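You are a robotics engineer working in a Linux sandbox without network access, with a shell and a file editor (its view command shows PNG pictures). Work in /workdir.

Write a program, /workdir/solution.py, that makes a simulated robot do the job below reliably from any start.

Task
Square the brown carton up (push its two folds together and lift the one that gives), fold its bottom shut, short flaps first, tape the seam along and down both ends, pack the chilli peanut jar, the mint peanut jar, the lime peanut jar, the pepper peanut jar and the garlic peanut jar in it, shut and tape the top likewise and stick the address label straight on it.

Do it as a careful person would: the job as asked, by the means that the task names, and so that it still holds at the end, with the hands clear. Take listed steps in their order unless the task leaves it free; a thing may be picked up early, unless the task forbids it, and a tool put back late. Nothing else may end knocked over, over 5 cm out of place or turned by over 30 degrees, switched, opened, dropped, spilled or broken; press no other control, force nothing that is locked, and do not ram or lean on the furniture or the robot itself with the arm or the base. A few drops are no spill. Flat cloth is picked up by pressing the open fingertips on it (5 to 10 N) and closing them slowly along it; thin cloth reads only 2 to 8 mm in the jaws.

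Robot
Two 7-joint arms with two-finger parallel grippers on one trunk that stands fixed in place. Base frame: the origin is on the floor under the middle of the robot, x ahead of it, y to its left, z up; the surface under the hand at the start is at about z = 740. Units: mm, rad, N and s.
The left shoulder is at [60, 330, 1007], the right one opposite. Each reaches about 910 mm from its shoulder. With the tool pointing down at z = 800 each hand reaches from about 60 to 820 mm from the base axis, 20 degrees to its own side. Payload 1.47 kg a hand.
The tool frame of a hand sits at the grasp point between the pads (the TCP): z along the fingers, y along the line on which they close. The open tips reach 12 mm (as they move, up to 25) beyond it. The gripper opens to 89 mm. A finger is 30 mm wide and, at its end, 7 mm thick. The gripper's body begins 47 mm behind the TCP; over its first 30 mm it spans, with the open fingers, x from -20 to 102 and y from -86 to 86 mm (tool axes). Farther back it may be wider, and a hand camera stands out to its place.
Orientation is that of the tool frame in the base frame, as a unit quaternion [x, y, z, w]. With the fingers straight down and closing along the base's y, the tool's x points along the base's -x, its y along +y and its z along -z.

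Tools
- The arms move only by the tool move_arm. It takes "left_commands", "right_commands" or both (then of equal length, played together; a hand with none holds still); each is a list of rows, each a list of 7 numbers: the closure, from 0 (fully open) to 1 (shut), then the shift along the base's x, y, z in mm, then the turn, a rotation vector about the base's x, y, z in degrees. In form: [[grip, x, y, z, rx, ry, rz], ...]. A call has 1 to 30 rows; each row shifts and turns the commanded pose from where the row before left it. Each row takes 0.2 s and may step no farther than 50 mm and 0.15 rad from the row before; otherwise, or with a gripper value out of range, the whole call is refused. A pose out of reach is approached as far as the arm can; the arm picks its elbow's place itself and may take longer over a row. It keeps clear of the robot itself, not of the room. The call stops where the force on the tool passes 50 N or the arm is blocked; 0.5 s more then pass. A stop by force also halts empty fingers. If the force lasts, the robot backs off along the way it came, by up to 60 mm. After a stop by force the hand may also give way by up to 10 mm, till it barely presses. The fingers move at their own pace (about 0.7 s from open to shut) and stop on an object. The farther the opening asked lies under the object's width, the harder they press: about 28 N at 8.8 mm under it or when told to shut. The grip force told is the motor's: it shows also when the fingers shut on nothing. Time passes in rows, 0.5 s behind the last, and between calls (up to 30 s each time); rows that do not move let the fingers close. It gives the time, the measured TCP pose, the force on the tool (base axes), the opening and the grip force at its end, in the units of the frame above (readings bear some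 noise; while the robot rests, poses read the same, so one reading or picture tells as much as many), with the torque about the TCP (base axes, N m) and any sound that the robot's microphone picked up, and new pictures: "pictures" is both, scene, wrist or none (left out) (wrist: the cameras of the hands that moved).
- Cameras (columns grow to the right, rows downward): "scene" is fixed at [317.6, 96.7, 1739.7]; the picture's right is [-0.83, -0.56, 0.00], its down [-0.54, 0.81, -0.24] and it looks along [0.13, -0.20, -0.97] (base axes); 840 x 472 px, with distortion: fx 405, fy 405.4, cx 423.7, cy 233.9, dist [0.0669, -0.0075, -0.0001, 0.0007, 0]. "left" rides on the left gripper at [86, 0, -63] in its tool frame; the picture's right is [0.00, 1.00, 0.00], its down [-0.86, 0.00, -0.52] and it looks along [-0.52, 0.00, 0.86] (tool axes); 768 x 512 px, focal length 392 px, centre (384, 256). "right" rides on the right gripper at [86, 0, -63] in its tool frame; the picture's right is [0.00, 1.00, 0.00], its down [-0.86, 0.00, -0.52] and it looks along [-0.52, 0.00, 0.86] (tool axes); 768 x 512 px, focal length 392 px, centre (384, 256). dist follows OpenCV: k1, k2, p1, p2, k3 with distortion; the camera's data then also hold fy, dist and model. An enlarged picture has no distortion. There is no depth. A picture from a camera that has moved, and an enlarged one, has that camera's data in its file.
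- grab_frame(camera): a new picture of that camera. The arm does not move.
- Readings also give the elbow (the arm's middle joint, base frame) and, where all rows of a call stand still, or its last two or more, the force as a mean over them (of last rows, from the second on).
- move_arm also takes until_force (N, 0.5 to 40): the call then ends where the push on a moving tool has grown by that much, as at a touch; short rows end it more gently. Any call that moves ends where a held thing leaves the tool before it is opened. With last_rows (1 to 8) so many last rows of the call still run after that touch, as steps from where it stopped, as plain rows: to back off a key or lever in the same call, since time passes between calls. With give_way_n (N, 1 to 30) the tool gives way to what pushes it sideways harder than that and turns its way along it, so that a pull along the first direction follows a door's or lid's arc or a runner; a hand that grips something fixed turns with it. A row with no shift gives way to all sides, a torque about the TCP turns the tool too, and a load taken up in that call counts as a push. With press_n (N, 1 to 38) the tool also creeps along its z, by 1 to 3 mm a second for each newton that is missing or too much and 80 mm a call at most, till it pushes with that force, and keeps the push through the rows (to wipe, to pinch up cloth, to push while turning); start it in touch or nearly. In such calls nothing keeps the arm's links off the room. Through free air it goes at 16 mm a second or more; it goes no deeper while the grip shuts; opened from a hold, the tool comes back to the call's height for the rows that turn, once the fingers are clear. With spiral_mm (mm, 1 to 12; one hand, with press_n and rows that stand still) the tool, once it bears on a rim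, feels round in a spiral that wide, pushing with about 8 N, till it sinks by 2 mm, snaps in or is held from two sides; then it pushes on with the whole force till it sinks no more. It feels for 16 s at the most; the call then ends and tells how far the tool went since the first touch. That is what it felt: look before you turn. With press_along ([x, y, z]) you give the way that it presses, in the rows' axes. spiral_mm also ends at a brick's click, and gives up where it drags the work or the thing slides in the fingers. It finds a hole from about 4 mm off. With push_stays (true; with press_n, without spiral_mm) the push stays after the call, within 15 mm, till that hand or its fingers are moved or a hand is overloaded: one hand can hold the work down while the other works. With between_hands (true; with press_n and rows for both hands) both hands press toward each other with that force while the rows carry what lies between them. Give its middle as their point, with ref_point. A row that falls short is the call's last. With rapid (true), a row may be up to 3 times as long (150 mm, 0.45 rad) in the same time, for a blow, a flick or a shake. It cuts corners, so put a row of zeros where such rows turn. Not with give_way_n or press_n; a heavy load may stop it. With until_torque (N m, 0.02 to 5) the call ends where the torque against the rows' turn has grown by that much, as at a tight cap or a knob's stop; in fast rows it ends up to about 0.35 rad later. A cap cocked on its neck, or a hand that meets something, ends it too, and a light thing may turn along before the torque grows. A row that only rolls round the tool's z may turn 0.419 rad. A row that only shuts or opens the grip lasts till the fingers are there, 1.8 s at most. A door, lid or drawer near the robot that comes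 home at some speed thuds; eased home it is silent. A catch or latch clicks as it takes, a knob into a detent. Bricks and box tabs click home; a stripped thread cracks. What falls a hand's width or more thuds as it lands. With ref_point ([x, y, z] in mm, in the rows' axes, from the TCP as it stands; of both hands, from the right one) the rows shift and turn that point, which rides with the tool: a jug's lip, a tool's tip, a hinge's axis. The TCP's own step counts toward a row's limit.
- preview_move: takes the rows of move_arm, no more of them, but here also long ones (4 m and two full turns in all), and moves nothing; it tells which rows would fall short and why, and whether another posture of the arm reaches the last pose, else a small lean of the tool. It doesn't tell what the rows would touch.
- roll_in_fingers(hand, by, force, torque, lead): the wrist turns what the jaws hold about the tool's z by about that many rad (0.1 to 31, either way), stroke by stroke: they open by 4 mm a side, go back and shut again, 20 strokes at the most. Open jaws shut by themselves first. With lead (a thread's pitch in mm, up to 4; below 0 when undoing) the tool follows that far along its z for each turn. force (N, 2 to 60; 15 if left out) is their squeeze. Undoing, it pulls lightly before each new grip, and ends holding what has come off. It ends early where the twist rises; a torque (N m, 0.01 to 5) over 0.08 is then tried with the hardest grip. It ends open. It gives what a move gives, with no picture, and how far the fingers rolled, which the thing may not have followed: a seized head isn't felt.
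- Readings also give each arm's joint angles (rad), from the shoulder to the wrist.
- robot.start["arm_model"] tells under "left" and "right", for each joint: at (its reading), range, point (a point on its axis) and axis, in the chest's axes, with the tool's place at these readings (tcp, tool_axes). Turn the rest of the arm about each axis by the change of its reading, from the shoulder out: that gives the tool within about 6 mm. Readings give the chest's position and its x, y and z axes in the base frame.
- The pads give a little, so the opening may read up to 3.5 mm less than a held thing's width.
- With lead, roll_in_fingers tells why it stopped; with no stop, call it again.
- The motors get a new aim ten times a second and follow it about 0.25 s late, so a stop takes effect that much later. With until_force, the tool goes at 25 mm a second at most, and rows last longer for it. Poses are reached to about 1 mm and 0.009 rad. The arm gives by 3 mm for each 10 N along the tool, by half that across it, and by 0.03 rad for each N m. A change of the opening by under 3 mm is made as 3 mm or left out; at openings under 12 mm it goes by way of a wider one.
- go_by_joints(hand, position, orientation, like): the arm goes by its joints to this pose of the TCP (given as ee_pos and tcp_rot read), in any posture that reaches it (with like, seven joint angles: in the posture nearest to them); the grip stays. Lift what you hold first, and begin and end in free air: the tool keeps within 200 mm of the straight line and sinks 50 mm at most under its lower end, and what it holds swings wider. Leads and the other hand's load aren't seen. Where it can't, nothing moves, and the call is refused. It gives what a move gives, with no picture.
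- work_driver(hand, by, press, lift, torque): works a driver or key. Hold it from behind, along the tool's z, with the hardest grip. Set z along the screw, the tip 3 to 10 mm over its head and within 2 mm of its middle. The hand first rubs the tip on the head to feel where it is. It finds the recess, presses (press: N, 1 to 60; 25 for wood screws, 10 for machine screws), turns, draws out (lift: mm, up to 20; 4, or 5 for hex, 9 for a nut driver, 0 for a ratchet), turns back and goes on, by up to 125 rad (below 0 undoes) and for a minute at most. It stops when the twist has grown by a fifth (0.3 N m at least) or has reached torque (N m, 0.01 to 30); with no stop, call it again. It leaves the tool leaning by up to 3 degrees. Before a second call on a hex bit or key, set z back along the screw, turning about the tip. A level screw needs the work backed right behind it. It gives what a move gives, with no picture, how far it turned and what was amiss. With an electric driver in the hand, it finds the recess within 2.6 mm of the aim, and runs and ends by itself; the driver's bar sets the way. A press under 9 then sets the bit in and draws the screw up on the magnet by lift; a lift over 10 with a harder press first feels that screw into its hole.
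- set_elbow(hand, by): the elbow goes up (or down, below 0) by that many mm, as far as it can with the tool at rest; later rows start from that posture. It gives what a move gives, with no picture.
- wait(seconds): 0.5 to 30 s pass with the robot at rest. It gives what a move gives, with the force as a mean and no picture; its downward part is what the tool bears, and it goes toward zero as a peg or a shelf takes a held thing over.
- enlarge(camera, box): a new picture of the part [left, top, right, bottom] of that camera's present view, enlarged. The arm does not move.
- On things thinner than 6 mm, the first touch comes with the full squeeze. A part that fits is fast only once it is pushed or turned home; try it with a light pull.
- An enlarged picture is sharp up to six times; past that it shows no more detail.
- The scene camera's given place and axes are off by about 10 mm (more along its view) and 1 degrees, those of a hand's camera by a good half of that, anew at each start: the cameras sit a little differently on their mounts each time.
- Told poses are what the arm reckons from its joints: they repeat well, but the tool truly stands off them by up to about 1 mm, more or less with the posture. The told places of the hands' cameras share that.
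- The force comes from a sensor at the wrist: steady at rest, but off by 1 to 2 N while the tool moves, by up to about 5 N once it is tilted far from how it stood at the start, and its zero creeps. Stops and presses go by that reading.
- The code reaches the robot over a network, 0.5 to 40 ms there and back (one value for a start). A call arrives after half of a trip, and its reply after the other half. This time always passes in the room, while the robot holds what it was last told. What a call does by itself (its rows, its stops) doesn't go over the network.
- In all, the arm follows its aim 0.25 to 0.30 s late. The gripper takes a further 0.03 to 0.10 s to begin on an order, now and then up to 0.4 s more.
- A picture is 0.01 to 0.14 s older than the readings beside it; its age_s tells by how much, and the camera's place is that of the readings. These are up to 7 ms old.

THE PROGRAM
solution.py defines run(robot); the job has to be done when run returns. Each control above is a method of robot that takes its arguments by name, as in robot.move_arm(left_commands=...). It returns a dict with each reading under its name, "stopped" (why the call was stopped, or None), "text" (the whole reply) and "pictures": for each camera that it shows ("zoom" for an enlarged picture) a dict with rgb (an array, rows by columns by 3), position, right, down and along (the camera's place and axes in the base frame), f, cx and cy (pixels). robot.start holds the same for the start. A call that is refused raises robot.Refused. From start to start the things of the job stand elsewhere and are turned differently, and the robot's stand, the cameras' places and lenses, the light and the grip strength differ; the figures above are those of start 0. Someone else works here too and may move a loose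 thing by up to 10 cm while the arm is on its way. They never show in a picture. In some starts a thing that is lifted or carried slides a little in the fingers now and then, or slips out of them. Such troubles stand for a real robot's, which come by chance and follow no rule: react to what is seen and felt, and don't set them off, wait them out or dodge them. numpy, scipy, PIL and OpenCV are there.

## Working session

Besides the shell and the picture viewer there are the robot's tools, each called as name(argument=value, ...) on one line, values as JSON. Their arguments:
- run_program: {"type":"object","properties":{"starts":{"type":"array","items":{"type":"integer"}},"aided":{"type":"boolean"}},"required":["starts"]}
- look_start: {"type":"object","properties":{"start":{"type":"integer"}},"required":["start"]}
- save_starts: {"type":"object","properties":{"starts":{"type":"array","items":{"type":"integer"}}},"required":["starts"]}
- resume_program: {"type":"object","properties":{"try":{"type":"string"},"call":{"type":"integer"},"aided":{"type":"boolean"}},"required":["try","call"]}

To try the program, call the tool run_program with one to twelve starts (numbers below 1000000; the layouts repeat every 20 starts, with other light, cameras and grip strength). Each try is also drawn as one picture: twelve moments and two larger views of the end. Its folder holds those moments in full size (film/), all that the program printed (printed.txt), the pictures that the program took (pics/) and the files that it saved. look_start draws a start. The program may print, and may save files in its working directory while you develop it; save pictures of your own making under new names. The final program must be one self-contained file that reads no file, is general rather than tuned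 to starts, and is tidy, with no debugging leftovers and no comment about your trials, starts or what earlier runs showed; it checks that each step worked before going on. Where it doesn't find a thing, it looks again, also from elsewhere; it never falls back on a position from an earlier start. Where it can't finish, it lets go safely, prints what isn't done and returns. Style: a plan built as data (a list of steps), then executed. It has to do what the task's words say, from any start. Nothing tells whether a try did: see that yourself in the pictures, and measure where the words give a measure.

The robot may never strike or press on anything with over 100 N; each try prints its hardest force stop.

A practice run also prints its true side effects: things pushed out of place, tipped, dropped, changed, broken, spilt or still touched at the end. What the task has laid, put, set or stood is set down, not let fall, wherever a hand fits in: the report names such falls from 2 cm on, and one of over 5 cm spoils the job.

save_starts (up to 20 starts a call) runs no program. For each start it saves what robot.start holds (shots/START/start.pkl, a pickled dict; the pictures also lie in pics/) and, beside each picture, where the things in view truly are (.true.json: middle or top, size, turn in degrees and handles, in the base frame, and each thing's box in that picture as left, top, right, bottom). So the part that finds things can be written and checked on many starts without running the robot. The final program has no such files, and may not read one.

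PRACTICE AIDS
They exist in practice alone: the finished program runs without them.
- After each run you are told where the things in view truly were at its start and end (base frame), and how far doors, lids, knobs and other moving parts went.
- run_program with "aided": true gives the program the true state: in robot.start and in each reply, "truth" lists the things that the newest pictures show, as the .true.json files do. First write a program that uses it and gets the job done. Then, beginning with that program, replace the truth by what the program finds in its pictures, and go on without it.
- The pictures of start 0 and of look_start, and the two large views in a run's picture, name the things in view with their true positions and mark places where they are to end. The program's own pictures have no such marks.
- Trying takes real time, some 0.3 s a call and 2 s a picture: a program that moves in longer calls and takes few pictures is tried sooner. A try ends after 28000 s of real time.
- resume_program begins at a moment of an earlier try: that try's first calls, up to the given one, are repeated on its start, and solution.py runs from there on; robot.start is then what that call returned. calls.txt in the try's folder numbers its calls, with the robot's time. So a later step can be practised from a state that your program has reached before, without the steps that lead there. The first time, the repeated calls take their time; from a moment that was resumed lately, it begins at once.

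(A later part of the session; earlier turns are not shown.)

```bash
cd /workdir && cat my/p0_core.py
```

```text
"""Squares up a flat carton, tapes its bottom, packs five jars, tapes its top and labels it.

The job is the list PLAN at the end of this file. Lengths are in mm, forces in N and angles in degrees,
except for joint angles. In the standing carton's axes, u runs along the seam, away from the robot, and v to its left.
"""
import re
from collections import namedtuple
from contextlib import suppress
from itertools import combinations, product

import cv2
import numpy as np
from scipy.ndimage import map_coordinates
from scipy.optimize import least_squares, minimize
from scipy.spatial.transform import Rotation

# ---------------------------------------------------------------- geometry

HANDS = ('left', 'right')
JAWS = 89.0
WRIST = 255.0    # how far the wrist lies behind the TCP
SHOULDERS = {'left': (60, 330, 1007), 'right': (60, -330, 1007)}


def V(*a):
    return np.array(a, float)


def unit(a):
    return np.asarray(a, float) / np.linalg.norm(a)


def sin(a):
    return np.sin(np.radians(a))


def cos(a):
    return np.cos(np.radians(a))


def rx(a):
    return Rotation.from_euler('x', a, degrees=True).as_matrix()


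def ry(a):
    return Rotation.from_euler('y', a, degrees=True).as_matrix()


def rz(a):
    return Rotation.from_euler('z', a, degrees=True).as_matrix()


def wrap(a, period=360):
    return (a + period / 2) % period - period / 2


def turn_between(A, B):
    return Rotation.from_matrix(B @ A.T).as_rotvec()


def bearing(hand, p):
    """The direction of a place from a shoulder; the hand's camera can face up to 167 degrees either side of it."""
    x, y, _ = p - SHOULDERS[hand]
    return np.degrees(np.arctan2(y, x))


def tips(opening):
    """How far the fingertips reach beyond the TCP."""
    return 12 + 12.5 * np.sqrt(max(0, 1 - (opening / JAWS) ** 2))


def hand_outline(pose):
    """Points on the fingers, the gripper's body and its camera."""
    y, z = pose.opening / 2, tips(pose.opening)
    boxes = [((-25, 25), (-52, 52), (-130, -47)), ((75, 110), (-20, 20), (-100, -58)),
             ((-55, -28), (-20, 20), (-120, -82))]
    for s in (1, -1):
        boxes.append(((-15, 15), (s * y, s * (y + 12)), (z - 45, z)))
        boxes += [((-12, 12), (s * y, s * (y + out)), (-70, front)) for out, front in ((18, -20), (31, -34), (45, -48))]
    points = [point for spans in boxes for point in product(*[np.linspace(a, b, 5) for a, b in spans])]
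    return pose.p + points @ pose.R.T


UP = V(0, 0, 1)
DOWN = np.diag([-1.0, 1.0, -1.0])    # fingers down, camera toward -x
ACROSS = rz(90) @ DOWN               # fingers down, camera toward -y
AHEAD = rz(180) @ DOWN               # fingers down, camera toward +x


class Pose(namedtuple('Pose', 'p R opening')):
    """A hand's place, orientation and opening."""

    def shifted(self, d):
        return self._replace(p=self.p + d)

    def opened(self, opening):
        return self._replace(opening=opening)

    def toward(self, other, t):
        R = Rotation.from_rotvec(turn_between(self.R, other.R) * t).as_matrix() @ self.R
        return Pose(self.p + (other.p - self.p) * t, R, self.opening + (other.opening - self.opening) * t)


class Frame:
    """A level frame: its origin and its yaw (degrees) in the base frame."""

    def __init__(self, origin, yaw):
        self.origin, self.yaw, self.R = V(*origin), yaw, rz(yaw)

    def point(self, *p):
        return self.origin + self.R @ V(*p)

    def local(self, p):
        return (np.asarray(p) - self.origin) @ self.R

    def shifted(self, *d):
        return Frame(self.point(*d), self.yaw)

    def at_height(self, z):
        return Frame((*self.origin[:2], z), self.yaw)

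    def toward(self, other, t):
        return Frame(self.origin + (other.origin - self.origin) * t, self.yaw + (other.yaw - self.yaw) * t)

    def near(self, other, distance, turn=180):
        return np.linalg.norm(self.origin - other.origin) <= distance and abs(wrap(self.yaw - other.yaw)) <= turn

    def hand(self, p, R, opening=0, part=None):
        """The pose that puts a part of the tool (the middle of the fingertips, if none is named) at p."""
        part = (0, 0, tips(opening)) if part is None else part
        return Pose(self.point(*p) - self.R @ R @ V(*part), self.R @ R, opening)


# ---------------------------------------------------------------- moving

class Failed(Exception):
    """A step could not be finished."""


class OutOfReach(Failed):
    """A hand could only go part of the way."""


class Unseen(Failed):
    """A thing is not near where it was."""


class Missed(Failed):
    """The fingers have not got a thing, or have lost it; the step may be tried again."""


class Arms:
    """Keeps the commanded poses and turns lists of poses into rows."""

    def __init__(self, robot):
        self.robot, self.reply = robot, robot.start
        self.aim = {h: Pose(self.place(h), self.axes(h), self.opening(h)) for h in HANDS}
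        self.zero = {h: np.zeros(3) for h in HANDS}
        self.holds = {h: None for h in HANDS}
        self.heard = ''

    def place(self, hand):
        return V(*self.reply[hand + '_ee_pos'])

    def axes(self, hand):
        return Rotation.from_quat(self.reply[hand + '_tcp_rot']).as_matrix()

    def opening(self, hand):
        return self.reply[hand + '_grip_width']

    def force(self, hand):
        return V(*self.reply.get(hand + '_mean force', self.reply[hand + '_contact_force'])) - self.zero[hand]

    def take(self, reply):
        self.reply = reply
        self.heard += ' ' + (reply.get('heard') or '')

    def adopt(self, *hands):
        """Takes the measured poses as the commanded ones."""
        for h in hands:
            self.aim[h] = Pose(self.place(h), self.axes(h), self.aim[h].opening)

    def tare(self, *hands):
        """Zeroes the force and the tracking error of hands that stand free."""
        self.take(self.robot.wait(seconds=0.5))
        self.adopt(*hands)
        for h in hands:
            self.zero[h] = self.zero[h] + self.force(h)

    def spell_out(self, ways, step, turn):
        """The hands' ways as equally long lists of poses, one for each row."""
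        track = {h: [self.aim[h]] for h in ways}
        for k in range(max(map(len, ways.values()))):
            legs = {h: (track[h][-1], way[min(k, len(way) - 1)]) for h, way in ways.items()}
            rows = max(max(np.linalg.norm(b.p - a.p) / step, np.degrees(np.linalg.norm(turn_between(a.R, b.R))) / turn)
                       for a, b in legs.values())
            rows = max(1, int(np.ceil(rows)))
            for h, (a, b) in legs.items():
                track[h] += [a.toward(b, (i + 1) / rows) for i in range(rows)]
        return {h: poses[1:] for h, poses in track.items()}

    def rows(self, hand, poses):
        return [np.r_[np.clip(1 - b.opening / JAWS, 0, 1), b.p - a.p, np.degrees(turn_between(a.R, b.R))].tolist()
                for a, b in zip([self.aim[hand]] + poses, poses)]

    def go(self, left=None, right=None, step=45, turn=8, rest=0, **options):
        """Moves through lists of poses. Returns True if a touch that was asked for ended the move."""
        ways = {h: list(way) + [way[-1]] * rest for h, way in zip(HANDS, (left, right)) if way}
        track = self.spell_out(ways, step, turn) if ways else {}
        while any(track.values()):
            before = dict(self.aim)
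            commands = {h + '_commands': self.rows(h, poses[:30]) for h, poses in track.items()}
            self.take(self.robot.move_arm(**commands, **options))
            stopped = self.reply['stopped'] or ''
            row = re.search(r'row (\d+)', stopped)
            done = int(row.group(1)) if row else 30
            for h, poses in track.items():
                self.aim[h] = poses[:done][-1]
            if not stopped and 'out of reach' not in self.reply['text']:
                track = {h: poses[30:] for h, poses in track.items()}
                continue
            self.adopt(*HANDS)
            if 'as much as was asked' in stopped:
                idle = {h: [before[h]] for h in HANDS if h not in track}
                if any(np.linalg.norm(way[0].p - self.aim[h].p) > 2 for h, way in idle.items()):
                    self.go(**idle, step=4)
                return True
            if 'held thing left' not in stopped:
                raise Failed(stopped) if stopped else OutOfReach('a pose is out of reach')
            hand = 'left' if 'left hand' in stopped else 'right'
            self.check_hold(hand)
            track = self.spell_out({h: track[h][done - 1:] if h in track else [before[h]] for h in HANDS}, step, turn)
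        return False

    def check_hold(self, hand):
        """Called when something is felt to leave a hand; that only matters if the hand was meant to hold it."""
        lost, self.holds[hand] = self.holds[hand], None
        if lost:
            raise Missed('the %s has slipped out of the fingers' % lost)

    def move(self, hand, *poses, **options):
        return self.go(**{hand: poses}, **options)

    def shift(self, hand, d, **options):
        return self.move(hand, self.aim[hand].shifted(d), **options)

    def rise(self, hand, z):
        if self.aim[hand].p[2] < z:
            self.shift(hand, (z - self.aim[hand].p[2]) * UP, step=30)

    def set_jaws(self, hand, opening):
        self.move(hand, self.aim[hand].opened(opening))

    def grasp(self, hand, name, width, opening=0):
        """Closes the fingers on a thing; if they do not stop at its width, opens them and draws back."""
        before = self.aim[hand]
        self.set_jaws(hand, opening)
        if abs(self.opening(hand) - width) > 2.2 and not DRY:
            self.move(hand, before)
            self.shift(hand, 90 * UP, step=20)
            raise Missed('the %s is not between the fingers' % name)
        self.holds[hand] = name

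    def release(self, hand, opening):
        self.holds[hand] = None
        self.set_jaws(hand, opening)

    def pose_at(self, hand, angles):
        """Where the joint angles put the hand."""
        start = self.robot.start
        model, chest = start['arm_model'][hand], np.array(start['chest axes']).T
        p, R = V(*model['tcp']), np.array(model['tool_axes']).T
        turns = Rotation.from_rotvec(np.array(model['axis']) * (angles - model['at'])[:, None]).as_matrix()
        for point, turn in zip(model['point'][::-1], turns[::-1]):
            p, R = point + turn @ (p - point), turn @ R
        return Pose(start['chest position'] + chest @ p, chest @ R, self.aim[hand].opening)

    def angles_for(self, hand, pose, posture):
        """The joint angles that give the pose, with the upper arm turned as in the posture given."""
        def miss(angles):
            there = self.pose_at(hand, angles)
            return np.r_[(there.p - pose.p) / 300, turn_between(pose.R, there.R),
                         (angles - posture) * (0.002, 0.002, 0.03, 0.002, 0.002, 0.002, 0.002)]

        return least_squares(miss, posture, bounds=np.array(self.robot.start['arm_model'][hand]['range']).T).x

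    def swing(self, hand, pose, posture, halvings=2):
        """Goes by the joints, through free air, into a posture like the one given; if refused, in two halves."""
        like = self.angles_for(hand, pose, posture)
        try:
            self.take(self.robot.go_by_joints(hand=hand, position=pose.p.tolist(), like=like.tolist(),
                                              orientation=Rotation.from_matrix(pose.R).as_quat().tolist()))
        except self.robot.Refused as refusal:
            print('   refused', refusal, np.round(like, 2).tolist())  #dev
            if not halvings:
                raise Failed(str(refusal)) from None
            between = (like + self.reply[hand + '_joint angles']) / 2
            midway = self.pose_at(hand, between)._replace(p=(self.place(hand) + pose.p) / 2)
            self.swing(hand, midway, between, halvings - 1)
            self.swing(hand, pose, like, halvings - 1)
            return
        self.adopt(hand)
        if self.reply['stopped']:
            if 'held thing left' in self.reply['stopped']:
                self.check_hold(hand)
            raise Failed(self.reply['stopped'])

    def press(self, hand, way, force, tries=4):
        """Corrects the commanded pose along a direction until the hand pushes that way with the force given."""
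        for _ in range(tries):
            missing = force + self.force(hand) @ way
            if abs(missing) < 0.15 * force:
                return
            self.shift(hand, way * np.clip(missing * 0.4, -6, 6), step=4, rest=2)

    def bear_down(self, hand, most, force):
        """Lowers a hand, by so many mm at most, until it touches, and presses there."""
        self.tare(hand)
        if not self.shift(hand, -most * UP, step=3, until_force=3) and not DRY:
            raise Failed('the %s hand meets nothing' % hand)
        self.press(hand, -UP, force)
```

```bash
cd /workdir && cat my/p3_plan.py && cat my/p2_b.py
```

```text
# ---------------------------------------------------------------- the plan

Step = namedtuple('Step', 'goal action arguments tries', defaults=((), 1))


def shut_and_tape(side, leg):
    """The steps that shut one side; the tape reaches down each end by the leg."""
    return [Step('square the carton for shutting its ' + side, carry_carton, (WORK,)),
            Step('fold its %s shut' % side, fold_flaps),
            Step('take the tape gun', take_gun, tries=3),
            Step('tape its ' + side, tape_seam, (leg,), tries=3),
            Step('put the tape gun back', put_gun_back),
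            Step('check the tape on its ' + side, check_tape, (leg,), tries=3)]


PLAN = [
    Step('find the things', survey),
    Step('open the flat carton', open_carton, tries=3),
    Step('stand it bottom up', stand_carton),
    *shut_and_tape('bottom', 50),
    Step('turn it over', turn_over),
    Step('draw it near the jars', carry_carton, (PACK,)),
    Step('make room for packing', watch_carton),
    *[Step('pack the %s peanut jar' % name, pack_jar, (name,), tries=4) for name in SLOTS],
    *shut_and_tape('top', 38),
    Step('peel the address label off its feeder', take_label, tries=3),
    Step('stick it on the carton', stick_label),
    Step('rub it down', rub_label),
]


def perform(job, step):
    for left in range(step.tries, 0, -1):
        try:
            return step.action(job, *step.arguments)
        except Missed as trouble:
            if left == 1:
                raise
            print('Trying again: %s.' % trouble)


def let_go(job):
    """Sets down what the hands hold, opens them and lifts them clear."""
    arms = job.arms

    def set_down():
        if arms.holds['right'] == GUN.name:
            arms.rise('right', job.carton.origin[2] + 230)
            put_gun_back(job)
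        down = {h: [pose.shifted((TABLE + 30 - pose.p[2]) * UP)] for h, pose in arms.aim.items() if arms.holds[h]}
        arms.go(**down, step=5, until_force=4)

    def open_fingers():
        for h in HANDS:
            arms.release(h, arms.opening(h) + 12)

    def lift():
        arms.go(**{h: [arms.aim[h].shifted(V(0, s * 15, 0)), arms.aim[h].shifted(V(0, s * 15, 120))]
                   for h, s in zip(HANDS, (1, -1))}, step=10, until_force=8)

    for action in (set_down, open_fingers, lift):
        with suppress(Failed, job.robot.Refused):
            action()


def run(robot):
    job = Job(robot)
    for k, step in enumerate(PLAN):
        try:
            perform(job, step)
        except (Failed, robot.Refused) as trouble:
            print('Stopped: %s.' % trouble)
            let_go(job)
            print('Not done: %s.' % '; '.join(later.goal for later in PLAN[k:]))
            return
    print('The carton is packed, taped and labelled.')
# ---------------------------------------------------------------- the tape gun
# The gun's own axes, from its handle: x toward the head, y toward the roll, z up as it lies.

GUN_GRIP, GUN_LEAN = V(45, 0, 1), -33     # the TCP on the handle, and the hand's lean about the line on which it closes
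HANDLE_WIDTH, HANDLE_HEIGHT = 22.0, 34.0
TO_ROLLER, ROLLER_RADIUS = V(191.5, -33.5, 0), 12.0
ROLLER_END = Shape('roller', [('dark', drum(0, 0, ROLLER_RADIUS, (26,)) @ rx(90).T)], 6)
END_WALL, LID = 118.6, 5.0                # the outer faces, from the carton's middle and from its upper hinges
FAR, TOP, NEAR = (1, 0), (0, 1), (-1, 0)  # the outward normals (u, z) of the three faces that take tape


def roller_at(carton, u, z, tilt, push=(0, 0), longer=0, lean=GUN_LEAN):
    """The pose that has the roller at u, z over the seam while the carton bears on it with the force given.

    With a positive tilt the gun's head points toward the far end.
    """
    gun = np.stack([V(sin(tilt), 0, -cos(tilt)), V(cos(tilt), 0, sin(tilt)), V(0, -1, 0)], 1)
    lever = gun @ (TO_ROLLER + V(longer, 0, 0))
    force, soft = V(push[0], 0, push[1]), unit(np.cross(lever, V(0, 1, 0)))
    give = 1.5 * (force @ soft) * soft + 0.55 * force
    return Pose(carton.point(*(V(u, 0, z) - give - lever)), carton.R @ gun @ ry(lean) @ DOWN, 0)


def over_gun(gun, up, opening, R=ry(GUN_LEAN) @ DOWN):
    return gun.hand(GUN_GRIP + up * UP, R, opening, part=(0, 0, 0))


def gun_way(carton):
    """The stations at which the gun is swung round low over the table, and then raised and turned upright."""
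    stations = [((510, -560, TABLE + 100), rz(35)), ((550, -550, TABLE + 110), rz(125)),
                ((610, -480, carton.origin[2] + 170), rz(138) @ ry(30) @ rx(-45))]
    return [Pose(V(*p), R @ ry(GUN_LEAN) @ DOWN, 0) for p, R in stations] + [roller_at(carton, 150, 60, -30)]


def grasp_gun(arms, grip, width=HANDLE_WIDTH):
    """Brings the open fingers down to a pose at the gun's handle and shuts them."""
    arms.move('right', grip.shifted(80 * UP), grip.shifted(15 * UP), step=25)
    arms.move('right', grip, step=5)
    arms.grasp('right', GUN.name, width)


def lay_gun(job, grip):
    """Lowers the gun onto the table, lets go of it and looks that it lies at its place."""
    arms = job.arms
    arms.move('right', grip.opened(0).shifted(UP), step=8, rest=1)
    show(arms, 'gun down', ['right'])
    arms.release('right', grip.opening)
    arms.move('right', grip.shifted(40 * UP), grip.shifted(120 * UP), step=25, rest=1)
    gun = job.find(GUN, job.gun_home, 'right')
    arms.move('right', grip.opened(0).shifted(240 * UP))
    if not gun.near(job.gun_home, 35, 12):
        raise Missed('the tape gun does not lie at its place')
    job.gun = gun


# A way in which the gun can come to rest: its look, the shift and the turn of the grip on its handle, the handle's
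# width in that grip, and the roll that takes it toward its next side.
Rest = namedtuple('Rest', 'shape shift turn width roll')


def on_its_roll(pitch, up, turn, roll):
    """The gun as it stands on its tape roll, with its head down by the pitch and its handle so much higher."""
    def placed(points):
        return points @ (ry(pitch) @ rx(-90)).T + up * UP

    shape = GUN._replace(parts=[('red', placed(HANDLE)), ('brown or red', placed(drum(*GUN_ROLL, 54, (-23, 23))))])
    return Rest(shape, placed(V(14, 0, 0)) - GUN_GRIP, turn, HANDLE_HEIGHT, rx(roll))


FLAT = Rest(GUN, V(0, 0, 0), 0, HANDLE_WIDTH, None)
GUN_BACK = GUN._replace(parts=[('red', np.minimum(HANDLE, 55)), ('brown', box((112, 148), (-78, -68), (24,)))])
RESTS = [FLAT, on_its_roll(-20, 3, 180, 45), on_its_roll(49, 137, 0, 72),
         FLAT._replace(shape=GUN_BACK, roll=ry(-20) @ rx(72))]
ROLLING_PLACE = Frame((450, -510, TABLE + 29), -5)


def spot_gun(job):
    """Looks from several places for the gun's handle, then for the rest of it. Returns its frame and its rest."""
    arms, views, found = job.arms, [], []
    places = [Frame(job.gun_home.origin + (x, 0, 0), 0) for x in (320, 190, 60)]
    with suppress(OutOfReach):
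        arms.rise('right', TABLE + 300)
    arms.set_jaws('right', 0)
    for place in places:
        arms.swing('right', eye_on(place.point(-110, 0, 0), 470, 180, -8), POSTURES['over fallen gun'])
        views += job.look('right', rows=ABOVE_FINGERS)
    for rest, (view, place) in product(RESTS, zip(views, places)):
        handle, _ = GUN._replace(parts=rest.shape.parts[:1]).locate([view], place, 240, 90)
        found += [(*rest.shape.locate(views, Frame(handle.origin, wrap(handle.yaw + turn)), 42, 30), rest)
                  for turn in (0, 180)]
    gun, fit, rest = max(found, key=lambda entry: entry[1] + 0.2 * (entry[2] is FLAT))
    print('   rest', [r is rest for r in RESTS].index(True), gun.origin, round(gun.yaw), np.round([100 * e[1] for e in found]).reshape(4, -1).max(1))  #dev
    if fit < GUN.least_fit:
        raise Failed('the tape gun is not to be found lying so that it can be taken')
    return gun, rest


def roll_gun(arms, rest):
    """Rolls the gun sideways, sets it down and lets it tip onto its next side."""
    upright = rz(rest.turn) @ AHEAD
    R = rest.roll @ upright
    arms.move('right', over_gun(ROLLING_PLACE, 100, 0, R), over_gun(ROLLING_PLACE, 70, 0, R), step=15, turn=5, rest=1)
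    arms.tare('right')
    arms.shift('right', -64 * UP, step=3, until_force=2.5)
    show(arms, 'rolled', ['right'])
    arms.release('right', rest.width + 14)
    arms.shift('right', -50 * arms.aim['right'].R[:, 2], step=5)
    arms.move('right', arms.aim['right'].shifted(120 * UP), over_gun(ROLLING_PLACE, 220, 0, upright), step=25)


def bring_gun_home(job):
    """Finds the gun that has slipped in the fingers or out of them, turns it roll up and lays it at its place."""
    arms, home = job.arms, job.gun_home

    def facing(gun):
        towards = bearing('right', gun.origin)
        return towards + np.clip(wrap(gun.yaw + rest.turn - towards), -165, 165)

    def grip(gun, up):
        return over_gun(gun.shifted(*rest.shift), up, 54, rz(facing(gun) - gun.yaw) @ AHEAD)

    def within_reach(pose):
        beyond = np.hypot(*(pose.p - SHOULDERS['right'])[:2]) - 620
        return pose.shifted(rz(bearing('right', pose.p)) @ V(-max(beyond, 0), 0, 0))

    def above(gun):
        roll = V(0, 0, 0, 0, 0, 0, np.radians(bearing('right', gun.origin) - facing(gun)))
        arms.swing('right', within_reach(grip(gun, 270 - rest.shift[2])), POSTURES['over fallen gun'] + roll)
        return dict(right=[within_reach(grip(gun, 140))])

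    for _ in range(8):
        gun, rest = spot_gun(job)
        with suppress(Missed, Unseen):
            gun = job.close_in(rest.shape, gun, above)
            grasp_gun(arms, grip(gun, 0), rest.width)
            arms.shift('right', 70 * UP, step=8)
            there = home if rest is FLAT else ROLLING_PLACE
            start, end = [Frame(grip(frame, 70).p, facing(frame)) for frame in (gun, there)]
            way = [start.toward(end, t) for t in (0.25, 0.5, 0.75, 1)]
            arms.move('right', *[Pose(frame.origin, frame.R @ AHEAD, 0) for frame in way], step=25, turn=5.5)
            if rest is FLAT:
                return lay_gun(job, grip(home, 0))
            roll_gun(arms, rest)
    raise Failed('the tape gun cannot be laid at its place')


def take_gun(job):
    """Takes the gun by its handle and turns it upright over the carton."""
    arms = job.arms
    if not job.gun:
        bring_gun_home(job)
    arms.swing('right', over_gun(job.gun, 200, 0), POSTURES['over gun'])
    gun = job.close_in(GUN, job.gun, lambda frame: dict(right=[over_gun(frame, 110, 54)]))
    grasp_gun(arms, over_gun(gun, 0, 54))
    job.gun, job.gun_home = None, job.gun_home or gun
    arms.move('right', over_gun(gun, 70, 0), step=8)
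    show(arms, 'gun', ['right'])
    arms.move('right', *gun_way(job.carton), step=25, turn=5.5)


class Roller:
    """Rolls the gun over the carton's faces, and corrects its aim by what it sees and feels."""

    def __init__(self, job):
        self.job, self.arms, self.carton = job, job.arms, job.carton
        self.longer, self.lean, self.proud = 3.0, GUN_LEAN - 5.5, {FAR: -2.0, TOP: 0.0, NEAR: 0.0}

    def pose(self, face, at, force=0, gap=0, tilt=None):
        """The roller on a face, at a place u along the top or z down an end."""
        spot = V(at, LID) if face == TOP else V(face[0] * END_WALL, at)
        if tilt is None:
            tilt = {FAR: -37, TOP: np.interp(at, [-END_WALL, -80, 0], [28, 15, 0]), NEAR: 73}[face]
        middle = spot + (ROLLER_RADIUS + gap + self.proud[face]) * V(*face)
        return roller_at(self.carton, *middle, tilt, force * V(*face), self.longer, self.lean)

    def hop(self, *poses):
        self.arms.move('right', *poses, step=14, turn=5)
        self.arms.tare('right')

    def sight(self):
        """Shows the roller to the left camera, over the seam, and learns how the gun sits in the fingers."""
        u, gap = 5, 18
        aimed = self.carton.shifted(u, 0, LID + ROLLER_RADIUS + gap)
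        self.hop(self.pose(TOP, 60, gap=40, tilt=-20), self.pose(TOP, u, gap=gap, tilt=-15))
        for _ in range(5):
            view, = self.job.look('left')
            seen, fit = ROLLER_END.locate([view], aimed, 48, 0)
            eye, end = aimed.local(view.place), aimed.local(seen.point(0, -26, 0))
            _, v, z = eye + (end - eye) * eye[0] / (eye[0] - end[0]) + V(0, 26, 0)
            print('   roller', round(fit, 2), 'aside %.1f longer %.1f' % (v, -z))  #dev
            if DRY: return  #dev
            if fit < 0:
                break
            self.lean -= np.degrees(v / TO_ROLLER[0])
            self.longer -= z
            if fit > 0.5 and np.hypot(v, z) < 4.5:
                return
            self.hop(self.pose(TOP, u, gap=gap, tilt=-15))
        raise Failed('the roller is not to be seen over the seam')

    def press(self, face, at, force):
        """Rolls to a place, and returns once the roller presses there."""
        for _ in range(8):
            self.arms.move('right', self.pose(face, at, force), step=6, turn=3, rest=1)
            felt = (self.arms.force('right') @ self.carton.R)[::2] @ face
            print('[%d] at %.0f felt %.1f longer %.1f' % (self.arms.robot.n, at, felt, self.longer), V(*self.proud.values()), self.arms.force('right') @ self.carton.R, self.arms.opening('right'), 'left', self.arms.force('left') @ self.carton.R)  #dev
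            if DRY: self.arms.heard += 'rip'; return  #dev
            excess = np.clip((felt - force) * (1.2 if face == FAR else 0.5), -3.5, 4)
            if face == TOP:
                self.longer += excess
            else:
                self.proud[face] += excess
            if felt > 0.7 * force:
                return
        raise Failed('the roller does not meet the carton')

    def lay(self, face, *places, force=6.5):
        """Rolls from place to place. Returns whether tape was heard to unwind on each stretch, and not to break."""
        unwound = True
        for at in places:
            before = len(self.arms.heard)
            self.press(face, at, force)
            unwound &= 'rip' in self.arms.heard[before:]
        return unwound and 'snap' not in self.arms.heard

    def cut(self, leg):
        """Tips the gun until its blade is heard to cut the tape at the near end."""
        self.arms.heard = ''
        for z in (-leg, -47):
            self.arms.move('right', self.pose(NEAR, z, 4, tilt=55), step=5, turn=2.5)
            for tilt in (47, 44, 41, 38):
                self.arms.move('right', self.pose(NEAR, z, 4, tilt=tilt), step=5, turn=2.5, rest=1)
                show(self.arms, f'cut {tilt}', ['right'], K=self.carton)
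                if 'snap' in self.arms.heard or DRY:
                    self.arms.move('right', self.pose(NEAR, z, gap=35, tilt=tilt), step=8)
                    return True
        self.arms.move('right', self.pose(NEAR, -leg, gap=35, tilt=45), step=8)
        return False


def across_seam(carton, gap):
    return on_flap(carton, (HOLD_U, SHORT, 3), (0, -1, 0), ry(-15) @ ACROSS, 90, SHORT, gap)


def beside_seam(carton, gap):
    return carton.hand((-40, 66, LID + gap), rx(-42) @ ACROSS, part=(-15, 0, tips(0)))


def hold_down(job, finger):
    """Holds the shut carton down with the left hand; finger(carton, gap) is its pose at a gap over the flaps."""
    arms, carton = job.arms, job.carton
    if np.linalg.norm(arms.aim['left'].p - finger(carton, 0).p) > 40:
        arms.move('left', arms.aim['left'].shifted(20 * UP), finger(carton, 20), finger(carton, 3), step=15)
        arms.tare('left')
        arms.move('left', finger(carton, -10), step=4, rest=2)
    arms.press('left', -UP, 22)


def run_strip(job, roller, leg):
    """Runs a strip up the far end, along the seam and down the near end. Returns whether it lies there in one piece."""
    carton, pose, edge = job.carton, roller.pose, END_WALL - 12
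    hold_down(job, across_seam)
    roller.sight()
    roller.hop(pose(TOP, 60, gap=30, tilt=-20), pose(TOP, END_WALL + 26, gap=25, tilt=-30), pose(FAR, -leg - 6, gap=12))
    roller.press(FAR, -leg - 6, 6)
    job.arms.heard = ''
    whole = roller.lay(FAR, -25, -3, force=6)
    roller.hop(pose(FAR, -3, gap=5), pose(FAR, LID + 22, tilt=-30), pose(TOP, edge, gap=8))
    if FORCE_RETRY and FORCE_RETRY.pop(): whole = False  #dev
    if not whole:
        return False
    roller.press(TOP, edge, 4.5)
    roller.press(TOP, 80, 6.5)
    if not roller.lay(TOP, 45):
        return False
    hold_down(job, beside_seam)
    whole = roller.lay(TOP, 0, -45, -78, -edge)
    roller.hop(pose(TOP, -edge, gap=6), pose(TOP, -END_WALL - 18, gap=3, tilt=50), pose(NEAR, -4, gap=9))
    roller.press(NEAR, -4, 6.5)
    whole &= roller.lay(NEAR, -leg)
    whole &= roller.cut(leg)
    roller.hop(roller_at(carton, -170, 50, 25))
    whole &= find_seam(*job.look('left'), carton, 4, 1.5) is None or DRY
    roller.hop(roller_at(carton, 0, 60, 0), gun_way(carton)[-1])
    if FORCE_RETRY and FORCE_RETRY.pop(): whole = False  #dev
    return whole


def tape_seam(job, leg):
    """Tapes the seam; over a strip that has broken or missed it, runs another."""
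    if not job.arms.holds['right']:
        take_gun(job)
    roller = Roller(job)
    for _ in range(4):
        if run_strip(job, roller, leg):
            return
        print('The strip does not lie in one piece along the seam.')
    raise Failed('the seam cannot be taped')


def put_gun_back(job):
    """Takes the left hand off the carton, and lays the gun where it was."""
    arms, home, here = job.arms, job.gun_home, job.arms.aim['left']
    arms.move('left', here.shifted(20 * UP), here.shifted(V(-60, 130, 130)))
    try:
        arms.move('right', *gun_way(job.carton)[::-1], over_gun(home, 70, 0), step=25, turn=5.5)
        lay_gun(job, over_gun(home, 0, 54))
    except (Missed, Unseen) as trouble:
        print('Trying again: %s.' % trouble)
        bring_gun_home(job)


def ends_taped(job):
    """Looks at both ends of the carton. Returns whether each has tape under the seam, by its colour against the card."""
    arms, ends = job.arms, ((-END_WALL, 32, 'left looking'), (END_WALL, 180, 'over label'))
    for h, (u, turn, posture) in zip(HANDS, ends):
        arms.swing(h, eye_on(job.carton.point(u, 0, -10), 240, job.carton.yaw + turn, 35), POSTURES[posture])
    job.carton = job.find(standing(job.carton, LID), job.carton, *HANDS)

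    def contrast(view, u):
        def colour(across):
            points = V(*[job.carton.point(u, v, z) for v in across for z in range(-24, -9, 2)])
            return np.median([map_coordinates(layer, view.pixels(points).T, order=1) for layer in view.logs.T], 1)

        print('   leg', u, np.round(colour((-10, 0, 10)) - colour((-65, -55, 55, 65)), 2).tolist(), np.round(colour((-65, -55)) - colour((55, 65)), 2).tolist())  #dev
        return np.linalg.norm(colour((-10, 0, 10)) - colour((-65, -55, 55, 65)))

    if FORCE_ENDS and FORCE_ENDS.pop(): return False  #dev
    if DRY: return True  #dev
    return min(map(contrast, job.look(*HANDS), (-END_WALL, END_WALL))) > 0.15


def check_tape(job, leg):
    """Tapes the seam once more if the tape does not reach down both ends."""
    if job.gun and ends_taped(job):
        return
    print('The tape does not reach down both ends.')
    tape_seam(job, leg)
    put_gun_back(job)
    if not ends_taped(job):
        raise Failed('the tape does not hold on the ends')
```

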